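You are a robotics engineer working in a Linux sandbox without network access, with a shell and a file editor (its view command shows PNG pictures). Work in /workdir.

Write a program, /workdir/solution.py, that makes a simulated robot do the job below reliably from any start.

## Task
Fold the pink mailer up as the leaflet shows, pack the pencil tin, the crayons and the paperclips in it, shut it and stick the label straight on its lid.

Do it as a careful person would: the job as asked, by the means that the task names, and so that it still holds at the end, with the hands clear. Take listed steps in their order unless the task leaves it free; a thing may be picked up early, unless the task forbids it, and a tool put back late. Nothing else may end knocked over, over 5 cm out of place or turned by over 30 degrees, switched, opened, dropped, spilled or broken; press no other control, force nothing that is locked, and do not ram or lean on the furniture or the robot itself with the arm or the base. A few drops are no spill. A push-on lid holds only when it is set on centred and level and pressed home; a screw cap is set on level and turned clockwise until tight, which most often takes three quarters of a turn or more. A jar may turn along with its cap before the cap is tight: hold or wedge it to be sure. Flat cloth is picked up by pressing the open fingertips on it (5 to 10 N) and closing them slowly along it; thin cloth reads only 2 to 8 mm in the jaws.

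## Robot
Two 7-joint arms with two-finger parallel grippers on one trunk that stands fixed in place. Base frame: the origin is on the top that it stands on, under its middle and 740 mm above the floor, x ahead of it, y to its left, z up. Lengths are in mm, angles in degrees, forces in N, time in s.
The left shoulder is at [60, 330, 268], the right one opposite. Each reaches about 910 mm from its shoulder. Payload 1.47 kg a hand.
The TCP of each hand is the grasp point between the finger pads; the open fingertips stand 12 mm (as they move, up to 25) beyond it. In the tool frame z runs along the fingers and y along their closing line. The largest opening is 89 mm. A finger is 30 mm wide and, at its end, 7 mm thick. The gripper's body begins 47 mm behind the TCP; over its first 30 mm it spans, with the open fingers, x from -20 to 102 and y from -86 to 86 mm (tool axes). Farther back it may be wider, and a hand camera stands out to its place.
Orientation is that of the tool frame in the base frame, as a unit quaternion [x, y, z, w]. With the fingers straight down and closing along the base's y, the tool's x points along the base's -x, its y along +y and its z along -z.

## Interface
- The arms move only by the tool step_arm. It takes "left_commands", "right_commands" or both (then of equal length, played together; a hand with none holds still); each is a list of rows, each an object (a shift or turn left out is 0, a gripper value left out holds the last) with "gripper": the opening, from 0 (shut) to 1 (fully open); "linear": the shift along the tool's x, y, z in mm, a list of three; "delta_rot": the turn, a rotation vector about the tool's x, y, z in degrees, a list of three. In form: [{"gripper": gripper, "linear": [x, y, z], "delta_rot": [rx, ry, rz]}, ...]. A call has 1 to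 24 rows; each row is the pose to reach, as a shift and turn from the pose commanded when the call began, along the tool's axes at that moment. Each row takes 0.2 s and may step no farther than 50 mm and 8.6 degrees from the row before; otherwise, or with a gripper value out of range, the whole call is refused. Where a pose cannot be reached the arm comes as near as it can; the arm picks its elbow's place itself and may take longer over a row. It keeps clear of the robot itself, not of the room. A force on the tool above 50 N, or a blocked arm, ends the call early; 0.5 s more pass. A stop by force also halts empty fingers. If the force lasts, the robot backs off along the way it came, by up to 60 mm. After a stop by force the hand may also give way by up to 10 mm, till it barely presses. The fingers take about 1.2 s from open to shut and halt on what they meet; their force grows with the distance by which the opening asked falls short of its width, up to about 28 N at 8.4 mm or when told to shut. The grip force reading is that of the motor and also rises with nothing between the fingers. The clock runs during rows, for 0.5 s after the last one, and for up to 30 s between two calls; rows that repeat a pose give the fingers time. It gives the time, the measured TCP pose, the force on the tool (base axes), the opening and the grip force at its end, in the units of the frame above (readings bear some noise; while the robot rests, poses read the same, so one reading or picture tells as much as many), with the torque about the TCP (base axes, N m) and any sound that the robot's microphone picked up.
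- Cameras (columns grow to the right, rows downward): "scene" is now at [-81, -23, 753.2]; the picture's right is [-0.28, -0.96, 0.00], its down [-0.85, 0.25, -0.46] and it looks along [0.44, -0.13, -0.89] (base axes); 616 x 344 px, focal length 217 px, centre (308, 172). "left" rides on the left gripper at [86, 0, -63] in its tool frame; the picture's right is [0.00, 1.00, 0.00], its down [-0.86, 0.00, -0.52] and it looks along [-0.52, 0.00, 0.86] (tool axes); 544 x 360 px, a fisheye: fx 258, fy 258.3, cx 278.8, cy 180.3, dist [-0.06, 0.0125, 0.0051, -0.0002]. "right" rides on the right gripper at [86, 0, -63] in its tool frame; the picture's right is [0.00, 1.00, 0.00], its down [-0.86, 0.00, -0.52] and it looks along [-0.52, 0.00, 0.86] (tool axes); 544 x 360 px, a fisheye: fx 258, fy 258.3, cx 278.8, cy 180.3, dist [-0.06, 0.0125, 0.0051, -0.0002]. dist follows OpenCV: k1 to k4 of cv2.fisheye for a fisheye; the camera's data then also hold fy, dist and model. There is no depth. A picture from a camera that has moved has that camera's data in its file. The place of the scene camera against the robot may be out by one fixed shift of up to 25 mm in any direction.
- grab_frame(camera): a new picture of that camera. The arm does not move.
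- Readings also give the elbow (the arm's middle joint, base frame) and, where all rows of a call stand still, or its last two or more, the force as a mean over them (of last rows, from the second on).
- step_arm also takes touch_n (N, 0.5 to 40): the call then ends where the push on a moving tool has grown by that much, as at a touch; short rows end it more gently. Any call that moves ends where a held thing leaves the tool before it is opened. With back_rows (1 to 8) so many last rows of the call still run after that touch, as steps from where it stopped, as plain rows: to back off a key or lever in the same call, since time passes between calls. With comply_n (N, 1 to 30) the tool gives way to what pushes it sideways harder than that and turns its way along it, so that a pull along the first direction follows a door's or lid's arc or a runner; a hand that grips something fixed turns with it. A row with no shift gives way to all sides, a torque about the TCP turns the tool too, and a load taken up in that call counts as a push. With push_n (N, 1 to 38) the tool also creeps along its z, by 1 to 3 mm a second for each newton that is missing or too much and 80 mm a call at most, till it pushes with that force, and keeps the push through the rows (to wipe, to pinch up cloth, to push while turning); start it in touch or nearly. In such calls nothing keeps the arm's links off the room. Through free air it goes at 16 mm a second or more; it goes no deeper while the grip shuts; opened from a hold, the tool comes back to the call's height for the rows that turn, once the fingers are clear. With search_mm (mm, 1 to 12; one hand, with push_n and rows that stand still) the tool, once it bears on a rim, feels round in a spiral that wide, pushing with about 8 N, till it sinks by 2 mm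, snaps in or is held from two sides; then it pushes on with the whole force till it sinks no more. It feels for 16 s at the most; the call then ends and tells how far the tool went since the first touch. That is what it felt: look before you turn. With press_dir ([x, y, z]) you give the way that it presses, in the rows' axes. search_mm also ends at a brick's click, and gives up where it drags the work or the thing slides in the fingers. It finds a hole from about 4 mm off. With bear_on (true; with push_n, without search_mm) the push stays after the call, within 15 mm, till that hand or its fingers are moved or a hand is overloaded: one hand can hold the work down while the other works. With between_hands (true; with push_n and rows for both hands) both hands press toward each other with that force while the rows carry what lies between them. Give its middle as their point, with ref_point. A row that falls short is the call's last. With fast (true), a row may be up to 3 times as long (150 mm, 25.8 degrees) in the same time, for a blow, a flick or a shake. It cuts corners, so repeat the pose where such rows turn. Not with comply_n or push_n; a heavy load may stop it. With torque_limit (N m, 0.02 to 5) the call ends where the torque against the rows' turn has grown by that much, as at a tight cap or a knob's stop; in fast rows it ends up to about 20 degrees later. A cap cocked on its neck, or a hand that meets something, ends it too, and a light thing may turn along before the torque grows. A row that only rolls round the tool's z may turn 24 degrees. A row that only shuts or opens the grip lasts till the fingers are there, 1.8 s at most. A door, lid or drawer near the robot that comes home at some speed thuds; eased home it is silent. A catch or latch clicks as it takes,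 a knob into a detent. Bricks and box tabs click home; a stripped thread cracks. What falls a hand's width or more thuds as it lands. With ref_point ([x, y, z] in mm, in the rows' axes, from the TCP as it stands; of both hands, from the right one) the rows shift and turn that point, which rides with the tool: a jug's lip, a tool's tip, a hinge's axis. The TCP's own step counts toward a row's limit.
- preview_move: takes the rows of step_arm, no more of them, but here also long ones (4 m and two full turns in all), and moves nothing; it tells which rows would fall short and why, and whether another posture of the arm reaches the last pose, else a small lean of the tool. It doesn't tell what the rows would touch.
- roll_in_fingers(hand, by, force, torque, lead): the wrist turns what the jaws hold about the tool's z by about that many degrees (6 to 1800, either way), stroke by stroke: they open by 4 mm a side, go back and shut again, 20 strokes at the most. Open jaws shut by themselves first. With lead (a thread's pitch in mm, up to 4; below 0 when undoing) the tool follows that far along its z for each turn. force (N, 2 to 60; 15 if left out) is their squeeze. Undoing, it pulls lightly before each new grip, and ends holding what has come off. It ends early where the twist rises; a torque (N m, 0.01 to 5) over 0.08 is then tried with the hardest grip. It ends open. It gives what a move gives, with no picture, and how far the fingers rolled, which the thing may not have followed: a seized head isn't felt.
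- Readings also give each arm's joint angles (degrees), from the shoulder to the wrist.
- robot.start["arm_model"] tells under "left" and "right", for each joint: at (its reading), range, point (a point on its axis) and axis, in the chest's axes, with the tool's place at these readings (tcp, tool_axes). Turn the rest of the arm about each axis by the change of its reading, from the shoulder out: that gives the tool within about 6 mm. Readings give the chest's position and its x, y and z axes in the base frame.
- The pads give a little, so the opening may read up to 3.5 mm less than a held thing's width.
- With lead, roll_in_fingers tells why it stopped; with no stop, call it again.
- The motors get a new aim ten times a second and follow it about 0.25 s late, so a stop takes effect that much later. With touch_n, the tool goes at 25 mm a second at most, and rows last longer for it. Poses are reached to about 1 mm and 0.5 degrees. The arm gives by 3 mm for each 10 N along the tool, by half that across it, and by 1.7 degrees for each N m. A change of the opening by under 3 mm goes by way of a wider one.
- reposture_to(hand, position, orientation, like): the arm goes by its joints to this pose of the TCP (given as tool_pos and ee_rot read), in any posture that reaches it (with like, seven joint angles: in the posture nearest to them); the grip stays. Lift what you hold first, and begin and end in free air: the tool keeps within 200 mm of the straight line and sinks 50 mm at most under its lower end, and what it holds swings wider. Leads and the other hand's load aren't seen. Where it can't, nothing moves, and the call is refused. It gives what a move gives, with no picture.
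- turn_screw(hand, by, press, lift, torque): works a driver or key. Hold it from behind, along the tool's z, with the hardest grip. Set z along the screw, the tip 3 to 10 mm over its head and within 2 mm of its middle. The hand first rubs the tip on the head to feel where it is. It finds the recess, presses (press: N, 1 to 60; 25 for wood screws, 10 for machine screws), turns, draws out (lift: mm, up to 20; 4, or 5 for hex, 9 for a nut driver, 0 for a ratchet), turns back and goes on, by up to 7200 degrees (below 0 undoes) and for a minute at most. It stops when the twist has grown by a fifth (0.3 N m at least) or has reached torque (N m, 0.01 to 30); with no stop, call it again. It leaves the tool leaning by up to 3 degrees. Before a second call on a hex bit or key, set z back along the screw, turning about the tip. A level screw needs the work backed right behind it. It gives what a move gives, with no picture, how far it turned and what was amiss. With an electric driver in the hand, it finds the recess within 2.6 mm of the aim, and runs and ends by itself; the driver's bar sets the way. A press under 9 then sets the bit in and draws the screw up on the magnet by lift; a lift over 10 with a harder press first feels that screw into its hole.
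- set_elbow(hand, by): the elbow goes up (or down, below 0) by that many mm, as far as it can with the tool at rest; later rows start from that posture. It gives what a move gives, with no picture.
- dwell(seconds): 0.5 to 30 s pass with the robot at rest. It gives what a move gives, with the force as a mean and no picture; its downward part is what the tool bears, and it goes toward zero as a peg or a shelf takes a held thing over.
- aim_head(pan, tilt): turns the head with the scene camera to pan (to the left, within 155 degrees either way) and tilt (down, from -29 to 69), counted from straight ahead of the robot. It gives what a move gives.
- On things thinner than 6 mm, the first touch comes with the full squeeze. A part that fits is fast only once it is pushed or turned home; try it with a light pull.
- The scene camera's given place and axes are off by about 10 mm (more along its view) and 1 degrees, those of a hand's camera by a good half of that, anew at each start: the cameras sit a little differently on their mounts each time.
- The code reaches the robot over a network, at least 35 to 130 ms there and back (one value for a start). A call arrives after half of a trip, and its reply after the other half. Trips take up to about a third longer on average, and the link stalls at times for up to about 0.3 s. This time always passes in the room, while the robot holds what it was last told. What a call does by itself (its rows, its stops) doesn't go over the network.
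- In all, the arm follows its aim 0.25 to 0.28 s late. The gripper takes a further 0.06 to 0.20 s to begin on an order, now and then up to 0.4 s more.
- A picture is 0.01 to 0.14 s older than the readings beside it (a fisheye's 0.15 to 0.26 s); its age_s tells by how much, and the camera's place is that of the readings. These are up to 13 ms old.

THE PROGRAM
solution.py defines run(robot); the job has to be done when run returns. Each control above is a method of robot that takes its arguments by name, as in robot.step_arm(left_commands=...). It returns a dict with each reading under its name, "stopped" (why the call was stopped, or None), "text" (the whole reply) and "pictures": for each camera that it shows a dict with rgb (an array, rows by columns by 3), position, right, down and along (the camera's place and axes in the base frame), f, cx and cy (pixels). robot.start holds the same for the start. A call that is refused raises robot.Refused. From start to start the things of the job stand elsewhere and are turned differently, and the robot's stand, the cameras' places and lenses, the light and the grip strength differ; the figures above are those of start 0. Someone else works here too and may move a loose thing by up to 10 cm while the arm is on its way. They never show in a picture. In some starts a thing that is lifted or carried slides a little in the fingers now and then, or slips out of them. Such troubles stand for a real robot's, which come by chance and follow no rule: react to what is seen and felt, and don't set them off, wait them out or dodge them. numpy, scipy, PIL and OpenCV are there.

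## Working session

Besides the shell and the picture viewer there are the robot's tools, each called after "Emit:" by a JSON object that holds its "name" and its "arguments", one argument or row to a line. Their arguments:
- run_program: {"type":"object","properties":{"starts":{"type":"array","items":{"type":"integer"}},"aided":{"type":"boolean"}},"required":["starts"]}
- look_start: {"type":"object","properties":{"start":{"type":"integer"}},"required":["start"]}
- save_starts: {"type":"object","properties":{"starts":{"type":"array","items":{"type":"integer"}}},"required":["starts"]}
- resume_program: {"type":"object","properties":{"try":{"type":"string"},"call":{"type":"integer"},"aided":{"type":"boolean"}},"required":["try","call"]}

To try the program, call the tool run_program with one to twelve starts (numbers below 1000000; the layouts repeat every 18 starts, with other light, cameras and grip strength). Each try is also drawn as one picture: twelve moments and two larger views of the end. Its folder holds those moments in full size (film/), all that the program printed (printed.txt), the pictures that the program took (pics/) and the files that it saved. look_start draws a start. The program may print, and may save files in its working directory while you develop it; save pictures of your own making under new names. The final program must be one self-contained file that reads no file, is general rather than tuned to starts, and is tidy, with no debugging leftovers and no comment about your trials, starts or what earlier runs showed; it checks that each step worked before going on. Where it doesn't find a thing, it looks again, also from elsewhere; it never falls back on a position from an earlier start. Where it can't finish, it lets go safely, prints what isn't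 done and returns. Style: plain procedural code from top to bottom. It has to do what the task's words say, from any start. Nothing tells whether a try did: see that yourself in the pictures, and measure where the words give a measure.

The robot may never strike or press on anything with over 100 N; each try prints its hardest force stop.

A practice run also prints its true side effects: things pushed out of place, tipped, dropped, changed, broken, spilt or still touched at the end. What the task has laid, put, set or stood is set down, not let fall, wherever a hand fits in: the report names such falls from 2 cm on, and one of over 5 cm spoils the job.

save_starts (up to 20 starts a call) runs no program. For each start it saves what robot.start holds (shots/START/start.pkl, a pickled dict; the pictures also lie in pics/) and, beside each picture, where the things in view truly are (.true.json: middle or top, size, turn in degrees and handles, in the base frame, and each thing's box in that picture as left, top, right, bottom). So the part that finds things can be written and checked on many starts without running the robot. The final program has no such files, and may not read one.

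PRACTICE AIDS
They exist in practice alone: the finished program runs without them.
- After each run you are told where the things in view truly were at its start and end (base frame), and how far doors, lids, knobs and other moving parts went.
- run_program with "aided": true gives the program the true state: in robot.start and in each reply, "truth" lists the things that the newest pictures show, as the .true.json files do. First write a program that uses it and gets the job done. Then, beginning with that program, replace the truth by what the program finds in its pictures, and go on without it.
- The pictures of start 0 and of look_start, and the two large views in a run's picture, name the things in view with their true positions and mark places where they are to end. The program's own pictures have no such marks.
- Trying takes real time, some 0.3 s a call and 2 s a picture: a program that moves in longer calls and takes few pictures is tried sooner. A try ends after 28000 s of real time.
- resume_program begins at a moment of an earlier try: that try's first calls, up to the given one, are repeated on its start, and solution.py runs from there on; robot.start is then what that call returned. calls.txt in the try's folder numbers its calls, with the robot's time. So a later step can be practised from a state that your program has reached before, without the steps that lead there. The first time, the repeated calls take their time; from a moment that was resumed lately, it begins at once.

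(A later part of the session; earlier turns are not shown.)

```bash
cd /workdir && ls && cat dev/core.py
```

```text
b
dev
o
pics
runs
shots
solution.py
start0
"""Fold the pink mailer, pack it, shut it and label it.

Lengths are in mm, angles in degrees, forces in N. Poses are 4 x 4 matrices.
The mailer's own frame has its origin on the table under the middle of its floor,
u along its length, v toward its lid and z up.
"""
from types import SimpleNamespace

import cv2
import numpy as np
from scipy.optimize import least_squares
from scipy.spatial.transform import Rotation

HANDS = ('left', 'right')
OTHER = {'left': 'right', 'right': 'left'}
OPEN = 89.0
U, V, UP = np.eye(3)

st = SimpleNamespace()


class Failed(Exception):
    """A step did not work, and the job cannot go on."""


# ---------------------------------------------------------------- geometry

def sin(degrees):
    return np.sin(np.radians(degrees))


def cos(degrees):
    return np.cos(np.radians(degrees))


def unit(vector):
    vector = np.asarray(vector, float)
    return vector / np.linalg.norm(vector)


def heading(vector):
    return np.degrees(np.arctan2(vector[1], vector[0]))


def wrap(angle, period=360):
    return (angle + period / 2) % period - period / 2


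def pose(place=(0, 0, 0), axes=np.eye(3)):
    result = np.eye(4)
    result[:3, :3] = axes
    result[:3, 3] = place
    return result


def spin(vector):
    """Axes turned by a rotation vector."""
    return Rotation.from_rotvec(vector, degrees=True).as_matrix()


def spin_of(axes):
    return Rotation.from_matrix(axes).as_rotvec(degrees=True)


def turn_about(point, vector):
    axes = spin(vector)
    return pose(np.asarray(point, float) - axes @ point, axes)


def flat_pose(x, y, yaw, z=0.0):
    return pose((x, y, z), spin(UP * yaw))


def carry(frame, points):
    return np.asarray(points, float) @ frame[:3, :3].T + frame[:3, 3]


def tool_axes(along, camera):
    """Axes of a hand whose fingers point along one way, with its camera toward another."""
    z = unit(along)
    x = unit(camera - z * np.dot(camera, z))
    return np.column_stack([x, np.cross(z, x), z])


def tip_reach(opening):
    """How far the fingertips stand beyond the TCP: the fingers swing on links 55 mm long."""
    return np.sqrt(55 ** 2 - (opening / 2 - 9) ** 2) - 30


def tips_at(point, axes, opening=0.0, finger=None):
    """The hand's pose and opening that put the middle of the fingertips at a point.

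    With finger (a direction), the inner edge of the fingertip on that side goes there instead.
    """
    side = 0 if finger is None else np.sign(np.dot(finger, axes[:, 1]))
    return pose(point - axes @ [0, side * opening / 2, tip_reach(opening)], axes), opening


# ---------------------------------------------------------------- the arms' postures

def forward(hand, joints):
    """Tool places, tool axes, joint places and joint axes for an array of postures."""
    model = st.model[hand]
    axes = np.tile(np.eye(3), (len(joints), 1, 1))
    shift = np.tile(st.chest, (len(joints), 1))
    points, directions = [], []
    for i, (point, axis) in enumerate(zip(np.array(model['point']), map(unit, model['axis']))):
        points.append(axes @ point + shift)
        directions.append(axes @ axis)
        cross = np.cross(np.eye(3), axis)
        angle = (joints[:, i] - model['at'][i])[:, None, None]
        axes = axes @ (np.eye(3) + sin(angle) * cross + (1 - cos(angle)) * (cross @ cross))
        shift = points[-1] - axes @ point
    return (axes @ model['tcp'] + shift, axes @ np.transpose(model['tool_axes']),
            np.stack(points, 1), np.stack(directions, 1))


def inverse(hand, target, seeds, rounds):
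    """The postures near the seeds that reach a pose, and by how much each one misses it."""
    low, high = np.transpose(st.model[hand]['range'])
    joints = np.array(seeds, float)
    for _ in range(rounds):
        place, axes, points, directions = forward(hand, joints)
        twist = np.radians(spin_of(target[:3, :3] @ axes.transpose(0, 2, 1)))
        error = np.hstack([(target[:3, 3] - place) / 300, twist])
        rates = np.concatenate([np.cross(directions, place[:, None] - points) / 300, directions], 2)
        gram = rates.transpose(0, 2, 1) @ rates + 1e-3 * np.eye(6)
        step = np.degrees(rates @ np.linalg.solve(gram, error[..., None]))[..., 0]
        step /= np.maximum(1, abs(step).max(1, keepdims=True) / 20)
        joints = np.clip(joints + step, low + 3, high - 3)
    return joints, 300 * np.linalg.norm(error, axis=1)


def arm_balls(hand, joints, opening):
    """Balls that fill an arm from its shoulder to its knuckles: middles for each posture, and radii."""
    place, axes, points, directions = forward(hand, joints)
    shoulder, upper, elbow, wrist, flange = (points[:, i] for i in (1, 2, 3, 4, 6))
    fore = directions[:, 4] * np.sign(np.sum(directions[:, 4] * (wrist - elbow), 1, keepdims=True))
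    balls = [(shoulder + (upper - shoulder) * part, 65) for part in (0.35, 0.7)] + [(elbow, 70)]
    balls += [(wrist - fore * back, 50) for back in (240, 160, 80, 0)]
    balls += [(flange - axes[:, :, 2] * back, 48) for back in (95, 35)]
    knuckle = 34 + 0.36 * opening
    for spot, radius in (((0, 0, -120), 54), ((0, 18, -75), 38), ((0, -18, -75), 38), ((90, 0, -80), 25),
                         ((0, knuckle, -55), 20), ((0, -knuckle, -55), 20)):
        balls.append((place + axes @ spot, radius))
    return np.stack([ball[0] for ball in balls], 1), np.array([ball[1] for ball in balls])


def block_distance(points, block):
    """Distance of points from a block, given as its pose, half sizes and the radius that rounds it."""
    frame, half, radius = block
    beyond = abs((points - frame[:3, 3]) @ frame[:3, :3]) - half
    return np.linalg.norm(np.maximum(beyond, 0), axis=-1) + np.minimum(beyond.max(-1), 0) - radius


def robot_blocks():
    """The fixed parts of the robot: the arms' columns, and the camera's mast with its foot and head."""
    blocks = [(pose(st.chest * [1, 1, 0.5] + st.model[hand]['point'][0]), (0, 0, 134), 70) for hand in HANDS]
    return blocks + [(pose((-25, 0, 400)), (0, 0, 400), 24), (pose((-10, 0, 40)), (0, 0, 55), 55),
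                     (pose((-60, 0, 750)), (0, 0, 0), 90)]


def room_around(hand, joints, opening, blocks=(), load=0.0):
    """For each posture, the least room between the arm and the robot, the table and what stands on it.

    With load, a ball of that radius at the TCP has to keep clear too.
    """
    middles, radii = arm_balls(hand, joints, opening)
    if load:
        middles = np.concatenate([middles, forward(hand, joints)[0][:, None]], 1)
        radii = np.append(radii, load)
    other = OTHER[hand]
    other_middles, other_radii = arm_balls(other, posture(other)[None], width(other))
    gaps = np.linalg.norm(middles[:, :, None] - other_middles[0], axis=-1) - other_radii
    gaps = np.minimum(gaps.min(-1), middles[..., 2] + 20)
    for block in [*robot_blocks(), *st.furniture, *blocks]:
        gaps[:, 2:] = np.minimum(gaps[:, 2:], block_distance(middles[:, 2:], block))
    return (gaps - radii).min(1)


def rate_postures(hand, path):
    """Postures for the first pose of a path, best first, each with the least margin that it keeps along the path."""
    first = path[0][0]
    model = st.model[hand]
    low, high = np.transpose(model['range'])
    swing = model['axis'][0][2] * heading(first[:3, 3] - 247 * first[:3, 2] - model['point'][0])
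    joints = np.array([[swing - elbow, -10, elbow, 125, roll, bend, twist]
                       for elbow in (0, -35, 35, -70, 70)
                       for roll, bend in ((0, 60), (-80, 50), (80, 50), (-80, -40), (80, -40), (0, -30))
                       for twist in (-110, 0, 110)] + [posture(hand)])
    starts, margin = None, np.inf
    for target, opening in path:
        before = joints
        joints, miss = inverse(hand, target, joints, 30 if starts is None else 12)
        if starts is None:
            starts = before = joints
        margin = np.minimum.reduce([
            np.broadcast_to(margin, miss.shape), 60 - 30 * miss, 130 - abs(joints - before).max(1),
            2 * np.minimum(joints - low, high - joints).min(1) - 6, 2 * abs(joints[:, 5]) + 5,
            room_around(hand, joints, opening) + 15])
    cost = (0.15 * abs(starts[:, 2]) + 0.2 * np.maximum(abs(starts[:, 1]) - 40, 0) + 6 * (starts[:, 5] < 0)
            + 0.04 * abs(starts - posture(hand)).max(1) - np.minimum(margin, 45))
    order = np.argsort(cost)
    return starts[order], margin[order]


# ---------------------------------------------------------------- moving

def note(reply):
    """Keep the readings of a reply. A stop sets both hands' aims back to where they are."""
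    st.reading = reply
    if reply['stopped']:
        st.aim = {hand: tool_pose(hand) for hand in HANDS}
    return reply


def tool_pose(hand):
    return pose(st.reading[hand + '_tool_pos'], Rotation.from_quat(st.reading[hand + '_ee_rot']).as_matrix())


def posture(hand):
    return np.array(st.reading[hand + '_joint angles'])


def width(hand):
    return st.reading[hand + '_width']


def force(hand):
    return np.array(st.reading.get(hand + '_mean force', st.reading[hand + '_contact_force']))


def move(hand, path, step=40.0, rest=0, **options):
    """Take a hand along a path of (pose, opening) in steps of at most so many mm; tell whether it stopped early.

    The last pose is held for rest more rows, which gives a mean force.
    """
    rows, last = [], st.aim[hand]
    for target, opening in path:
        shift = target[:3, 3] - last[:3, 3]
        twist = spin_of(last[:3, :3].T @ target[:3, :3])
        count = int(max(np.linalg.norm(shift) / step, np.linalg.norm(twist) / 8)) + 1
        rows += [(pose(last[:3, 3] + shift * part, last[:3, :3] @ spin(twist * part)), opening)
                 for part in np.arange(1, count + 1) / count]
        last = target
    rows += rows[-1:] * rest
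    while rows:
        count = len(rows) if len(rows) <= 24 else min(24, len(rows) - rest - 1)
        origin = np.linalg.inv(st.aim[hand])
        commands = [{'linear': (origin @ target)[:3, 3].tolist(),
                     'delta_rot': spin_of((origin @ target)[:3, :3]).tolist(),
                     'gripper': float(np.clip(opening / OPEN, 0, 1))} for target, opening in rows[:count]]
        reply = note(st.robot.step_arm(**{hand + '_commands': commands}, **options))
        st.opening[hand] = rows[count - 1][1]
        if reply['stopped']:
            if 'held thing' not in reply['stopped']:
                return True
            gaps = [np.linalg.norm((target - st.aim[hand])[:3] * [50, 50, 50, 1]) for target, _ in rows[:count]]
            count = int(np.argmin(gaps))
        elif any(key.startswith(hand + ' hand out of reach') for key in reply):
            st.aim[hand] = tool_pose(hand)
            return True
        else:
            st.aim[hand] = rows[count - 1][0]
        rows = rows[count:]
    return False


def settle(hand):
    """In free air, take the hand's measured pose for its aim if the two have come apart."""
    gap = np.linalg.inv(st.aim[hand]) @ tool_pose(hand)
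    if np.linalg.norm(gap[:3, 3]) > 1 or np.linalg.norm(spin_of(gap[:3, :3])) > 0.5:
        st.aim[hand] = tool_pose(hand)


def shift(hand, by, opening=None, **options):
    opening = st.opening[hand] if opening is None else opening
    return move(hand, [(pose(by) @ st.aim[hand], opening)], **options)


def grip(hand, opening):
    shift(hand, (0, 0, 0), opening)
    return width(hand)


def reposture(hand, joints, target=None):
    """Go by the joints to a posture; tell whether the arm got there."""
    if target is None:
        place, axes = forward(hand, joints[None])[:2]
        target = pose(place[0], axes[0])
    try:
        reply = note(st.robot.reposture_to(
            hand=hand, position=target[:3, 3].tolist(), like=joints.tolist(),
            orientation=Rotation.from_matrix(target[:3, :3]).as_quat().tolist()))
    except st.robot.Refused:
        return False
    if not reply['stopped']:
        st.aim[hand] = target
        settle(hand)
    return not reply['stopped']


def routes(hand, goal, load):
    """Ways from the arm's posture to another, as the postures passed on the way, the best one first."""
    now = posture(hand)

    def raised(joints, by):
        place, axes = forward(hand, joints[None])[:2]
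        return inverse(hand, pose(place[0] + by * UP, axes[0]), joints[None], 12)[0][0]

    def upright(joints):
        return np.array([joints[0] + joints[2], -20, 0, 105, joints[4] / 2, 80, joints[6]])

    ways = [[]] + [[raised((now + goal) / 2, by)] for by in (80, 180)]
    ways += [[raised(now, up), raised(goal, down)] for up, down in ((100, 100), (60, 200), (200, 60), (220, 220))]
    ways += [[upright((now + goal) / 2)], [raised(now, 150), upright((now + goal) / 2), raised(goal, 150)]]
    costs = []
    for way in ways:
        stops = [now, *way, goal]
        track = np.vstack([np.linspace(a, b, 16) for a, b in zip(stops, stops[1:])])
        room = room_around(hand, track, width(hand), mailer_blocks(), load)
        from_ends = [room[end] + 0.5 * abs(track - track[end]).max(1) for end in (0, -1)]
        lack = np.minimum(np.minimum(*from_ends), 35) - room
        costs.append(max(lack.max(), 5) + 2 * len(way))
    return [ways[i] for i in np.argsort(costs)]


def travel(hand, path, load=40.0):
    """Bring a hand through free air to the start of a path, in a posture that suits the whole path."""
    target, opening = path[0]
    postures, margins = rate_postures(hand, path)
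    if margins[0] < -25:
        raise Failed(f'the {hand} hand cannot reach its work')
    if abs(opening - st.opening[hand]) > 1:
        grip(hand, opening)
    for attempt in range(6):
        way = routes(hand, postures[0], load)[attempt]
        if all(reposture(hand, joints) for joints in way) and reposture(hand, postures[0], target):
            return
    raise Failed(f'the {hand} arm found no way to its work')


def park(hand):
    """Bring a hand, shut, high in front of its own shoulder, where its camera sees that half of the table."""
    shoulder = st.model[hand]['point'][0]
    travel(hand, [(pose((shoulder[0] + 340, shoulder[1] * 1.1, 340), tool_axes(-UP, U)), 0)])
```

```bash
cd /workdir && cat dev/job.py
```

```text
# ---------------------------------------------------------------- folding

FRONT, BACK = np.array([0, -64, 1.5]), np.array([0, 64, 1.5])


def mailer_blocks():
    return [(st.mailer @ frame, half, 0) for frame, half in st.bulk]


def on_mailer(*path):
    return [(st.mailer @ target, opening) for target, opening in path]


def above(waypoint, height):
    return pose(height * UP) @ waypoint[0], waypoint[1]


def leaning(toward, angle, camera):
    """Axes of a hand that points down, with its wrist leaning toward one side."""
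    return spin(np.cross(UP, unit(toward)) * angle) @ tool_axes(-UP, camera)


def hand_on(side):
    """The hand that works at the mailer's +u end (side 1) or its -u end (side -1)."""
    return 'left' if side * st.mailer[1, 0] > 0 else 'right'


def fingertips(hand):
    return carry(tool_pose(hand), (0, 0, tip_reach(width(hand))))


def pushing(point, normal, axes):
    """The shut hand with its fingertips against a point of a panel that faces along normal."""
    x, y, z = normal @ axes
    clearance = 15 * abs(x) + max(half * abs(y) + back * z for half, back in ((7, 0), (13, 15), (13, 27)))
    return tips_at(point + normal * clearance, axes)


def hold_down(hand, spot, axes, newtons):
    """Press on the mailer with shut fingers, and keep pressing."""
    down, = on_mailer(pushing(np.array([*spot, 3]), UP, axes))
    travel(hand, [above(down, 130), down])
    move(hand, [above(down, 3)])
    shift(hand, (0, 0, 0), rest=7, push_n=newtons, bear_on=True, comply_n=2, press_dir=(-axes[2]).tolist())


def let_up(hand, height=130):
    shift(hand, 25 * UP, step=12)
    settle(hand)
    shift(hand, (height - 25) * UP)


def at_edge(hinge, edge, angle, axes, opening=OPEN, depth=0.0, bite=0.0):
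    """The open hand with the inside of one finger behind the free edge of a long wall that stands at an angle.

    The finger reaches past the edge by depth and aims into it by bite.
    """
    out = unit(hinge * V)
    point = carry(turn_about(hinge, np.cross(out, UP) * angle), [*edge, 0.7] - bite * out)
    return on_mailer(tips_at(point + depth * axes[:, 2], axes, opening, out))[0]


def prise_front_wall(hand, side):
    """Lift the flat front wall by one fingertip that pushes on its edge, far enough for its crease to take a set."""
    def at(angle, bite):
        return at_edge(FRONT, (side * 30, -139), angle, leaning(-V, 3, side * U), bite=bite)

    travel(hand, [above(at(0, -8), 110), at(0, -8), at(90, 0), above(at(180, 0), 180)])
    move(hand, [above(at(0, -8), 4)], rest=1)
    sag = (st.aim[hand] - tool_pose(hand))[2, 3]
    move(hand, [above(at(0, -8), sag)])
    bite, push = -1, 0
    while push < 9.5:
        bite += np.clip((11 - push) / 1.2, 1, 5)
        if bite > 20:
            raise Failed('no edge')
        move(hand, [above(at(0, bite), sag)], step=4, rest=4)
        push = -force(hand) @ st.mailer[:3, 1]; D(f'bite {bite:.1f}')
    move(hand, [above(at(angle, bite), sag) for angle in np.linspace(0, 47, 8)], rest=6); D('prised')
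    move(hand, [at(40, bite), at(33, bite), at(26, bite), at(23, -14)])


def on_front_wall(u, opening, lean):
    """The hand with the upright front wall between its fingers, leaning toward the nearer end."""
    end = np.sign(u) * U
    return st.mailer @ tips_at((u, -64, 46), leaning(end, lean, end), 3)[0], opening


def catch_front_wall(hand, side):
    def at(angle, lean, opening, depth, bite):
        return at_edge(FRONT, (side * 30, -139), angle, leaning(-V, lean, side * U), opening, depth, bite)

    move(hand, [at(22, 15, 70, 0, -14), at(20, 25, 60, 19, -14), at(20, 25, 60, 19, 0)]
         + [at(angle, min(25, 90 - angle), min(60, 115 - angle), 18 + angle / 8, 0) for angle in range(30, 91, 10)]
         + [on_front_wall(side * 30, 0, 0)], rest=5)


def floor_lifted(side, angle):
    return st.mailer @ pose(128 * np.array([0, 1 - cos(angle), sin(angle)])) @ np.linalg.inv(st.mailer) @ on_front_wall(side * 30, 0, 0)[0], 0


def front_wall_turned(side, angle, opening=0):
    return st.mailer @ turn_about(FRONT, U * (90 - angle)) @ np.linalg.inv(st.mailer) @ on_front_wall(side * 30, 0, 0)[0], opening


def behind_lid(side, angle):
    over = np.interp(angle, (80, 105), (0, 1))
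    axes = (spin(-U * np.interp(angle, (60, 90), (5, 0)))
            @ leaning(side * U, np.interp(angle, (25, 80), (5, 28)), side * U + 0.36 * over * V))
    depth = np.interp(angle, (25, 85), (35, 25))
    return at_edge(BACK, (side * (126 - 22 * over), 251), angle, axes, OPEN, depth * (1 - over), depth * over)


def raise_back_wall(hand, side):
    path = [behind_lid(side, angle) for angle in np.linspace(24, 138, 14)]
    clear = pose(st.mailer[:3, 1] * 16) @ path[0][0], OPEN
    travel(hand, [above(clear, 90), clear, *path[::3]])
    move(hand, [clear]); D('behind')
    move(hand, path[1:], rest=10); D('held')
    move(hand, path[:4:-1] + [offset(path[5], (side * 70, 0, 30))]); D('rest')


def on_back(side, angle, radius):
    along, normal = np.array([0, cos(angle), sin(angle)]), np.array([0, sin(angle), -cos(angle)])
    point = BACK + side * np.interp(radius, (66, 246), (25, 65)) * U + radius * along + 1.5 * normal
    return on_mailer(pushing(point, normal, leaning(V, np.interp(angle, (60, 125), (0, 8)), side * U)))[0]


def crease_back_wall(hand, side, over):
    path = [on_back(side, angle, 246) for angle in np.linspace(56, 135, 10)]
    down = [on_back(side, 134, 110)] + [on_back(side, angle, 66) for angle in np.linspace(130, over, 6)]
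    travel(hand, [above(path[0], 100), *path[::3], down[-1]])
    slow(hand, path, 'lid', 5); slow(hand, down, 'crease', 1, step=20); wait(4); D('held'); snap('scene', 'crease')
    move(hand, down[::-1] + path[:1:-1] + [above(path[2], 70)], rest=2); D('rest')


def right_back_wall(hand, side):
    path = [on_back(side, angle, 246) for angle in np.linspace(62, 94, 4)]
    travel(hand, [above(path[0], 80), *path[::3]])
    slow(hand, path, 'lid', 2)
    move(hand, path[:0:-1] + [above(path[1], 70)], rest=2); D('rest')


def behind_ear(side, end, angle):
    along, normal = np.array([side * cos(angle), -end * sin(angle), 0]), np.array([side * sin(angle), end * cos(angle), 0])
    turn, lean, height, radius = 0, 25, 34, 48
    if end > 0:
        turn, lean, height, radius = (np.interp(angle, (15, 75), ends) for ends in ((0, 48), (48, 35), (24, 28), (51, 48)))
    point = [side * 104.5, end * 72, height] + radius * along + 1.5 * normal
    return on_mailer(pushing(point, normal, spin(-side * turn * UP) @ leaning(side * U, lean, -V)))[0]


def offset(waypoint, by):
    return pose(st.mailer[:3, :3] @ by) @ waypoint[0], waypoint[1]


def fold_ears(hand, side):
    back, front = ([behind_ear(side, end, angle) for angle in np.linspace(first, 153, 12)] for end, first in ((1, -35), (-1, 0)))
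    ways = ([offset(back[0], (side * out, 15, up)) for out, up in ((45, 110), (45, 10), (0, 0))],
            [offset(front[0], (0, -20, up)) for up in (75, 0)])
    travel(hand, ways[0] + back[::4] + front[::4])
    for way, path in zip(ways, (back, front)):
        move(hand, way); D('ear')
        slow(hand, path, 'ear', 6); wait(3); D('held')
        move(hand, path[:5:-1] + [offset(path[6], (side * 15, 0, 80))], rest=2); D('rest')
    snap(hand, f'ears{side}'); D('seen')


def take_front_wall(hand, side, lean=4):
    closing = [(pose(st.mailer[:3, 1] * -opening / 7) @ on_front_wall(side * 45, 0, lean)[0], opening) for opening in (70, 55, 40, 25, 10, 0)]
    travel(hand, [above(closing[0], 100), closing[0]])
    move(hand, closing, rest=5); D('pinch')
    if not 1.5 < width(hand) < 5: raise Failed('pinch')


def leave_front_wall(hand):
    grip(hand, 40)
    shift(hand, 110 * UP)


def on_edge(flap, angle, lean, opening=OPEN, depth=0.0, bite=0.0):
    """The open hand with the inside of one finger behind a flap's free edge, reaching past it by depth and aiming into it by bite."""
    axes = leaning(-V, lean, flap.camera * U)
    point = carry(turn_about(1.5 * UP, -U * angle), (0, bite - flap.length, 0.7))
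    return st.mailer @ flap.frame @ tips_at(point + depth * axes[:, 2], axes, opening, -V)[0], opening


def on_flap(flap, rise=0.0, opening=0.0):
    """The hand with an upright flap between its fingers, while the panel that the flap hangs on has risen by an angle."""
    point = 46 * UP + flap.base * np.array([0, 1 - cos(rise), sin(rise)])
    return st.mailer @ flap.frame @ tips_at(point, tool_axes(-UP, flap.camera * U), 3)[0], opening


def tip_height(hand):
    half = width(hand) / 2 + 7
    corners = [(x, y, tip_reach(min(width(hand), OPEN))) for x in (-15, 15) for y in (-half, half)]
    return carry(tool_pose(hand), corners)[:, 2].min()


def feel_edge(hand, flap, newtons):
    """Skim the table with one fingertip till it pushes on a flap's edge; give the bite and the height aimed at."""
    lift = 3.0
    for bite, height in ((-18, 2.0), (-13, 1.2), (-8, 0.8), (-3, -0.4)):
        move(hand, [above(on_edge(flap, 0, 4, bite=bite), lift)], rest=1); P(f'   z{tip_height(hand):.1f}')
        lift += height - tip_height(hand)
    push = 0
    while push < newtons - 1.5 and bite < 22 and force(hand)[2] < 15:
        bite += np.clip((newtons - push) / 1.3, 1, 6) + 2 * (bite < 0)
        move(hand, [above(on_edge(flap, 0, 4, bite=bite), lift)], step=4, rest=3)
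        push = -force(hand) @ (st.mailer @ flap.frame)[:3, 1] - 0.4 * max(force(hand)[2], 0); D(f'bite {bite:.1f} z{tip_height(hand):.1f}')
    return bite, lift + max(force(hand)[2], 0) / 3


def prise(hand, flap, newtons):
    """Lift a flat flap by one fingertip that pushes on its edge, far enough for its crease to take a set."""
    outside = on_edge(flap, 0, 4, bite=-24)
    travel(hand, [above(outside, 110), on_edge(flap, 0, 4), on_edge(flap, 20, 25), on_flap(flap), on_flap(flap, 80)])
    for attempt in range(4):
        move(hand, [above(outside, 50), above(outside, 5)])
        bite, lift = feel_edge(hand, flap, newtons)
        arc = [above(on_edge(flap, angle, 4, bite=bite + newtons * angle / 250), lift) for angle in np.linspace(0, 47, 9)]
        move(hand, arc, rest=8); D('prised')
        if -force(hand) @ (st.mailer @ flap.frame)[:3, 1] > 1.3:
            move(hand, [on_edge(flap, angle, 4, bite=bite) for angle in (40, 33, 26)] + [on_edge(flap, 23, 4, bite=-14)])
            return
    raise Failed('a flap could not be lifted')


def sweep_side(hand, side):
    def at(radius, angle, lean=25, opening=60):
        point = np.array([side * (108 + radius * cos(angle)), 0, 1.5 + radius * sin(angle)])
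        return on_mailer(tips_at(point, leaning(side * U, lean, -V), opening, side * U))[0]

    arc = [at(np.interp(angle, (3, 56), (146, 113)), angle) for angle in np.linspace(3, 108, 12)]
    move(hand, [at(172, 9, 15, 70), at(162, 3)]); D('under')
    slow(hand, arc, 'sweep', 3); wait(3)
    move(hand, arc[:5:-1] + [offset(arc[6], (side * 15, 0, 70))]); snap(hand, f'side{side}'); D('left')


def raise_side(hand, side):
    flap = SimpleNamespace(frame=flat_pose(side * 183, 0, side * 90), length=82, base=75, camera=-side)
    prise(hand, flap, 5.5)
    sweep_side(hand, side)


def fork(side, u, z, lean, opening):
    return on_mailer(tips_at((side * u, -12, z), spin(U * 6) @ leaning(side * U, lean, -V), opening, side * U))[0]


def roll_side(hand, side):
    way = [fork(side, 250, 200, 20, 64), fork(side, 250, 60, 45, 64)]
    travel(hand, way + [fork(side, 110, 58, 45, 64), fork(side, 110, 30, 0, 11)])
    move(hand, way); D('outside')
    slow(hand, [fork(side, *row, 45, 64) for row in ((200, 58), (170, 58), (150, 58), (130, 58), (120, 58), (110, 58))], 'in', 2, step=15)
    slow(hand, [fork(side, *row) for row in ((110, 58, 35, 64), (110, 56, 25, 62), (110, 54, 15, 58))], 'fork', 1, step=10)


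def squeeze(hand, side):
    fold = [fork(side, *row) for row in ((110, 54, 15, 58), (110, 52, 5, 52), (110, 44, 0, 44), (110, 36, 0, 35), (110, 32, 0, 27), (110, 30, 0, 19), (110, 30, 0, 11))]
    for i, row in enumerate(fold):
        slow(hand, [row], f'fold{i}.', 1, step=10)
        if force(hand)[2] > 20:
            snap(hand, 'jam'); D('jam')
            raise Failed('jam')
    grip(hand, 0); D('squeezed'); snap(hand, f'rolled{side}'); D('seen')


def lid_frames(lid, tuck):
    """Frames on the lid's crease and on the tuck flap's: z runs along the panel, and y out of its outer face."""
    first = pose((0, 64, 76.5), spin(U * lid))
    return first, first @ pose(125 * UP, spin(U * tuck))


def crease_tuck_flap(hand, side):
    def at(lid, tuck, opening, back=0):
        axes = leaning(side * U, 55, side * U)
        return st.mailer @ lid_frames(lid, tuck)[1] @ tips_at((side * 62, 0, 42) - back * axes[:, 2], axes, 3)[0], opening

    fold = [at(-angle / 14, angle, 0) for angle in np.linspace(0, 130, 14)]
    travel(hand, [at(0, 0, 70, 100), *fold[::4], fold[-1]])
    move(hand, [at(0, 0, 70)]); grip(hand, 0); D('tuck pinched')
    slow(hand, fold, 'tuck', 5); wait(3)
    move(hand, fold[:8:-1] + [at(0, 76, 0)]); grip(hand, 25); move(hand, [at(0, 76, 25, 100)]); D('tuck left')


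def behind_wing(side, angle):
    along, normal = np.array([side * cos(angle), -sin(angle), 0]), np.array([side * sin(angle), cos(angle), 0])
    axes = spin(-side * np.interp(angle, (20, 150), (0, 58)) * UP) @ leaning(side * U, 72, UP)
    point = [side * 97, 64 - 10 * cos(angle), 146] + 48 * along + 1.5 * normal
    return on_mailer(pushing(point, normal, axes))[0]


def fold_wing(hand, side):
    path = [behind_wing(side, angle) for angle in np.linspace(0, 170, 14)]
    way = [offset(path[0], (side * out, 40, up)) for out, up in ((60, 60), (0, 0))]
    travel(hand, way + path[1::4])
    move(hand, way); slow(hand, path, 'wing', 5); wait(4); D('held')
    move(hand, path[:5:-1] + [offset(path[6], (side * 50, 0, 40))]); snap(hand, f'wing{side}'); D('rest')


def over_lid(side, lid, radius, lean, opening):
    """The hand astride the tuck flap's crease, with its rear fingertip on the lid."""
    point = carry(lid_frames(lid, 0)[0], (side * 20, 1.5, radius))
    return on_mailer(tips_at(point, leaning(-V, lean, side * U), opening, V))[0]


def tucking(side, lid, tuck, lean):
    """The same, with its front fingertip on the tuck flap."""
    first, second = lid_frames(lid, tuck)
    _, depth, radius = carry(np.linalg.inv(first) @ second, (0, 1.5, 45))
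    opening = (1.5 - depth) / cos(lid - lean)
    return over_lid(side, lid, radius - opening * sin(lid - lean), lean, opening)


def shut_lid(hand, side):
    first = over_lid(side, 0, 108, -33, 60)
    way = [offset(first, (0, 35, up)) for up in (80, 0)] + [first]
    path = [tucking(side, *row) for row in ((3, 85, -27), (6, 98, -18), (10, 108, -10), (20, 113, -2), (30, 113, 4), (40, 113, 10), (50, 113, 15), (56, 113, 18), (62, 113, 20), (67, 110, 20))]
    home = [over_lid(side, *row) for row in ((72, 64, 16, 80), (80, 68, 10, 84), (88, 70, 0, 84), (89, 72, -10, 80), (89, 85, -10, 40), (89, 105, -10, 0))]
    travel(hand, way + path[::3] + home[::2])
    move(hand, way); D('astride')
    slow(hand, path, 'shut', 1, step=15); snap(hand, 'tucked')
    slow(hand, home, 'home', 1, step=15)
    shift(hand, (0, 0, 0), rest=10, push_n=10); D('pressed')
    let_up(hand); wait(3); snap(hand, 'shut'); snap('scene', 'shut2'); D('shut')
```

```bash
cd /workdir && cat dev/dbg.py; echo ------; cat dev/x2.py; echo ------; cat dev/x3.py; echo -----; cat dev/fake.py; cat b; cat o
```

```text
# ================================================================ DEV ONLY
import pickle, builtins, time as _time, traceback
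LOG=[]; TR={}
def P(*a):
    with open('out.txt','a') as f: builtins.print(*a,file=f)
class Spy:
    def __init__(s,r):
        s.r=r; s.start=dict(r.start); s.Refused=r.Refused; s.n=0; s.t=r.start.get('time',0)
        s.start.setdefault('arm_model',MODEL); s.seen(s.start)
    def seen(s,r):
        s.t=r.get('time',s.t)
        for t in r.get('truth',[]): TR[t['name'].replace('pink mailer ','')]=dict(t,t=s.t)
    def __getattr__(s,name):
        def f(**kw):
            try: r=getattr(s.r,name)(**kw)
            except s.r.Refused as e:
                s.n+=1; P(f'  #{s.n} REFUSED',name,str(e)[:150],np.round(kw.get('position',0)),np.round(kw.get('like',0))); raise
            s.n+=1; s.seen(r)
            LOG.append((s.n,name,kw,{k:v for k,v in r.items() if k not in('pictures','text')}))
            ex={k:v for k,v in r.items() if not k.startswith(('left_','right_','chest','head','left joints','right joints','stopped','stops so')) and k not in('text','time','truth','pictures','taken')}
            if ex: P(f'  #{s.n} EXTRA',str(ex)[:250])
            if r.get('stopped') and 'as was asked' not in r['stopped']: P(f'  #{s.n} STOP',r['stopped'][:130])
            if name=='reposture_to':
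                d=np.array(r[kw['hand']+'_joint angles'])-kw['like']
                if abs(d).max()>15: P(f'  #{s.n} posture',kw['hand'],np.round(kw['like']),'got',r[kw['hand']+'_joint angles'])
            return r
        return f
def snap(c,name):
    r=st.robot.grab_frame(camera=c); p=r['pictures'][c]
    pickle.dump((p,{k:v for k,v in st.reading.items() if k not in('pictures','text')},dict(TR)),open(name+'.pkl','wb')); cv2.imwrite(name+'.png',p['rgb'][:,:,::-1])
    return p
def dev_init(robot):
    robot=Spy(robot)
    st.robot=robot; st.model=robot.start['arm_model']; st.reading=robot.start
    if 'left_tool_pos' not in robot.start: st.reading=robot.dwell(seconds=0.5)
    st.chest=np.array(st.reading['chest position']); st.furniture=[]
    st.aim={h:tool_pose(h) for h in HANDS}; st.opening={h:(OPEN if width(h)>87 else width(h)) for h in HANDS}
def run(robot):
    t0=_time.time(); dev_init(robot)
    try: main()
    except Exception: P(traceback.format_exc()[-900:])
    P('end',st.reading['time'],'real',round(_time.time()-t0),'cpu',round(_time.process_time()))
    pickle.dump(LOG,open('log.pkl','wb'))
MODEL= {'left': {'at': [41.91, 4.95, 7.93, 95.48, -0.69, 79.62, -130.06], 'range': [[-175.0, 175.0], [-116.0, 118.0], [-175.0, 175.0], [-3.0, 181.0], [-175.0, 175.0], [-95.0, 178.0], [-175.0, 175.0]], 'point': [[60.0, 330.0, 0.0], [60.0, 330.0, 0.0], [78.8, 313.1, 291.9], [112.5, 273.1, 287.5], [339.1, 5.2, 302.0], [339.1, 5.2, 302.0], [388.0, -53.0, 205.0]], 'axis': [[0.0, 0.0, -1.0], [0.668, 0.7442, 0.0], [-0.0642, 0.0576, -0.9963], [0.7639, 0.6452, -0.0119], [-0.6331, 0.7528, 0.1802], [0.7654, 0.6436, 0.0], [0.0, 0.0, 1.0]], 'slides': [False, False, False, False, False, False, False], 'tcp': [388.0, -53.0, 55.2], 'tool_axes': [[-1.0, 0.0, 0.0], [0.0, 1.0, 0.0], [0.0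, 0.0, -1.0]]}, 'right': {'at': [-89.46, -14.88, 0.58, 124.01, 0.15, 70.87, 91.05], 'range': [[-175.0, 175.0], [-116.0, 118.0], [-175.0, 175.0], [-3.0, 181.0], [-175.0, 175.0], [-95.0, 178.0], [-175.0, 175.0]], 'point': [[60.0, -330.0, 0.0], [60.0, -330.0, 0.0], [59.3, -254.8, 283.2], [60.3, -305.5, 296.7], [66.9, -654.4, 257.6], [66.9, -654.4, 257.6], [68.3, -730.4, 160.6]], 'axis': [[0.0, 0.0, 1.0], [1.0, 0.0095, 0.0], [-0.0024, 0.2567, 0.9665], [0.9998, 0.0193, -0.0026], [0.0173, -0.9446, -0.3278], [0.9998, 0.0184, 0.0], [0.0, 0.0, -1.0]], 'slides': [False, False, False, False, False, False, False], 'tcp': [68.3, -730.4, 10.8], 'tool_axes': [[-1.0, 0.0, 0.0], [0.0, 1.0, 0.0], [0.0, 0.0, -1.0]]}}
FLAT={'pink mailer':(0,0),'front wall':(0,-64),'back wall':(0,64),'right outer wall':(108,0),'left outer wall':(-108,0)}
def true_frame():
    now=st.robot.t; A=[];B=[];w=0
    for n,uv in FLAT.items():
        if n in TR and TR[n]['t']==now:
            A.append(complex(*uv)); B.append(complex(*TR[n].get('pivot',TR[n]['centre'])[:2]))
            if 'axis' in TR[n]: w+=4000*complex(*TR[n]['axis'][:2])/(complex(*uv)/abs(complex(*uv))*-1j)
    if not A: return None
    A=np.array(A);B=np.array(B); w+=np.sum((B-B.mean())*np.conj(A-A.mean()))
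    if TR['pink mailer']['t']==now: w+=3000*np.exp(1j*np.radians(TR['pink mailer']['yaw']))
    w/=abs(w); c=B.mean()-w*A.mean()
    return flat_pose(c.real,c.imag,np.degrees(np.angle(w)))
SH={'front wall':'F','back wall':'B','lid':'L','tuck flap':'T'}
for _s in('left','right'):
    for _n,_k in (('front ear','fe'),('back ear','be'),('outer wall','o'),('wall top','t'),('inner wall','i'),('lid wing','w')): SH[_s+' '+_n]=('+' if _s=='right' else '-')+_k
def D(tag):
    now=st.robot.t; T=true_frame(); B=getattr(st,'mailer',np.eye(4)); s=''
    if T is not None: E=np.linalg.inv(B)@T; s=f"d({E[0,3]:.1f},{E[1,3]:.1f},{heading(E[:,0]):.1f})"
    m=TR.get('pink mailer')
    if m and m['t']==now and (m['tilt'] or m['centre'][2]>2): s+=f" z{m['centre'][2]:.0f} tilt{m['tilt']}"
    for n in ('lid','left back ear','right back ear'):
        if 'back wall' in TR and TR['back wall']['t']!=now and n in TR and TR[n]['t']==now:
            q=carry(np.linalg.inv(B if T is None else T),TR[n]['pivot']); TR['back wall'].update(t=now+1e-9,now=heading((q[1]-64,q[2]-1.5))); break
    a=' '.join(f"{k}{TR[n]['now']:.0f}{'' if TR[n]['t']==now else '~' if TR[n]['t']>now else '?'}" for n,k in SH.items() if n in TR and abs(TR[n]['now'])>1)
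    f=' '.join(h[0].upper()+str((B[:3,:3].T@force(h)).round(1).tolist()).replace(' ','')+f'w{width(h):.0f}' for h in HANDS)
    P(f"#{st.robot.n} {now:.0f}s {tag} {s} {a} {f}")
    if m and m['centre'][2]<-10: raise Failed('fell')
def slow(hand,path,tag,every=1,**kw):
    for i in range(0,len(path),every):
        r=move(hand,path[i:i+every],rest=2,**kw); D(f'{tag}{i}')
    return r
def locate():
    st.robot.grab_frame(camera='scene'); st.mailer=true_frame()
def wait(t): note(st.robot.dwell(seconds=t))
def bulk(back):
    st.bulk=[(pose((0,0,40)),(165,75,40)),(turn_about(BACK,U*back)@pose((0,198,0)),(162,134,10))]
------
def main():
    st.bulk=[]
    for h in sorted(HANDS,key=lambda h:-abs(tool_pose(h)[1,3])): park(h)
    note(st.robot.aim_head(pan=0,tilt=65)); locate()
    s=1 if st.mailer[1,3]*st.mailer[1,0]>0 else -1
    near,far=hand_on(s),hand_on(-s)
    ax=leaning(-s*U,28,-s*U)
    hold_down(far,(s*15,48),ax,25); D('hold')
    prise_front_wall(near,s); catch_front_wall(near,s); D('pinch')
    let_up(far,26); move(far,on_mailer(pushing(np.array([s*15,100,25]),UP,ax),pushing(np.array([s*15,100,6]),UP,ax)))
    shift(far,(0,0,0),rest=7,push_n=22,bear_on=True,comply_n=2,press_dir=(-ax[2]).tolist()); D('hop')
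    slow(near,[floor_lifted(s,a) for a in np.linspace(7,72,10)],'lift',5); wait(3); D('lifted')
    move(near,[floor_lifted(s,a) for a in (60,50,40,34)]); D('lowered')
    let_up(far); shift(far,st.mailer[:3,0]*-s*60)
    st.mailer=flat_pose(360,-125,90)
    move(near,[floor_lifted(s,34)],step=15); D('slid')
    move(near,[floor_lifted(s,a) for a in (25,15,7,0)],rest=2); D('down')
    path=[front_wall_turned(s,a) for a in np.linspace(90,139,8)]
    move(near,path); wait(4); D('over')
    move(near,path[::-1]+[front_wall_turned(s,82)],rest=2); D('back')
    bulk(30); hold_down(far,(-s*70,20),leaning(-s*U,20,-s*U),10)
    leave_front_wall(near); D('left'); locate()
    hold_down(near,(s*176,-15),leaning(s*U,30,-V),30); D('hold2'); let_up(far)
    raise_back_wall(far,-s); bulk(65)
    crease_back_wall(far,-s,{-67:156,-3:162,0:168}[int(st.robot.start['left_tool_pos'][1])]); bulk(88)
    fold_ears(far,-s)
    hold_down(far,(-s*170,0),leaning(-s*U,20,-V),30); D('hold3'); let_up(near)
    fold_ears(near,s)
    raise_side(near,s); st.bulk.append((pose((s*150,0,70)),(40,66,70)))
    hold_down(near,(s*55,-2),spin(U*5)@leaning(s*U,10,-V),25); let_up(far); D('floor')
    raise_side(far,-s); st.bulk.append((pose((-s*150,0,70)),(40,66,70)))
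    right_back_wall(far,-s)
    let_up(near,150); take_front_wall(near,s)
    roll_side(far,-s)
    squeeze(far,-s)
    grip(far,30); shift(far,60*UP); snap(far,'end'); D('end')
------
def main():
    st.mailer=flat_pose(365,-128,89.2); s=-1; near,far='right','left'; bulk(75); st.opening['right']=0; st.bulk.append((pose((s*150,0,70)),(40,66,70)))
    raise_side(far,-s); st.bulk.append((pose((-s*150,0,70)),(40,66,70)))
    right_back_wall(far,-s)
    let_up(near,150); take_front_wall(near,s)
    roll_side(far,-s)
    squeeze(far,-s)
    leave_front_wall(near)
    roll_side(near,s); squeeze(near,s); bulk(90)
    grip(near,30); shift(near,110*UP); snap(near,'end'); D('end')
    take_front_wall(near,s,20)
    grip(far,30); shift(far,110*UP); snap(far,'end2'); D('end')
    crease_tuck_flap(far,-s); fold_wing(far,-s)
    leave_front_wall(near); park(near); take_front_wall(far,-s,20)
    fold_wing(near,s); park(near); leave_front_wall(far)
    shut_lid(far,-s)
-----
import sys,pickle,numpy as np,os
sys.path.insert(0,'/workdir'); os.makedirs('/tmp/fk',exist_ok=True); os.chdir('/tmp/fk')
import solution as S, json, glob
from scipy.spatial.transform import Rotation
def truth(s):
    T={}
    for f in glob.glob(f'/workdir/shots/{s}/pics/*.true.json'):
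        for t in json.load(open(f))['things']: T[t['name']]=t
    return list(T.values())
class Fake:
    class Refused(Exception): pass
    def __init__(s,n):
        s.start=pickle.load(open(f'/workdir/shots/{n}/start.pkl','rb')); s.start['truth']=truth(n); s.r={k:v for k,v in s.start.items() if k not in('pictures','arm_model')}
    def put(s,h,T,q):
        d=T[:3,3]-s.r[h+'_tool_pos']
        if np.linalg.norm(d)>.01: s.r[h+'_contact_force']=(-12*d/np.linalg.norm(d)).tolist()
        q,miss=S.inverse(h,T,np.array([q]),10)
        s.r=dict(s.r); s.r[h+'_tool_pos']=T[:3,3].tolist(); s.r[h+'_ee_rot']=Rotation.from_matrix(T[:3,:3]).as_quat().tolist(); s.r[h+'_joint angles']=q[0].round(1).tolist()
    def reposture_to(s,hand,position,orientation,like):
        s.put(hand,S.pose(position,Rotation.from_quat(orientation).as_matrix()),like); s.r['time']+=2; return s.r
    def step_arm(s,**kw):
        for h in S.HANDS:
            if h+'_commands' in kw:
                T0=S.pose(s.r[h+'_tool_pos'],Rotation.from_quat(s.r[h+'_ee_rot']).as_matrix())
                for c in kw[h+'_commands']:
                    s.put(h,T0@S.pose(c['linear'],S.spin(c['delta_rot'])),s.r[h+'_joint angles']); s.r[h+'_width']=max(3,c['gripper']*89); s.r['time']+=.2
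        return s.r
    def dwell(s,**k): return s.r
    def aim_head(s,**k): return s.r
    def grab_frame(s,camera): return {'pictures':{camera:s.start['pictures'][camera]}}
_rp=S.rate_postures
def rp(hand,path):
    q,m=_rp(hand,path); print(sys._getframe(2).f_code.co_name,hand,np.round(path[0][0][:3,3]),np.round(q[0]),'margin',round(m[0])); return q,m
_lo=S.locate; S.locate=lambda: hasattr(S.st,'mailer') or _lo()
S.rate_postures=rp; S.D=lambda t:None
if __name__=='__main__':
    for n in sys.argv[1:]:
        open('out.txt','w'); S.run(Fake(int(n))); print(open('out.txt').read())
#!/bin/bash
cd /workdir; f=""; for x in "$@"; do f="$f dev/$x.py"; done; cat $f > solution.py; python dev/lint.py; date +%H:%M:%S
#!/bin/bash
# ./o [from-line] [start] [width]: out.txt of the last run without stale angles
date +%H:%M; cd /workdir; n=$(ls runs | sort -V | tail -1 | cut -d_ -f1)
for d in runs/${n}_start${2:-*}; do echo $d; tail -n ${1:-+1} $d/out.txt | sed -E 's/ [-+A-Z][a-z]*-?[0-9]+\?//g; s/(-?[0-9]+)\.[0-9]([],])/\1\2/g' | cut -c1-${3:-190}; done
```

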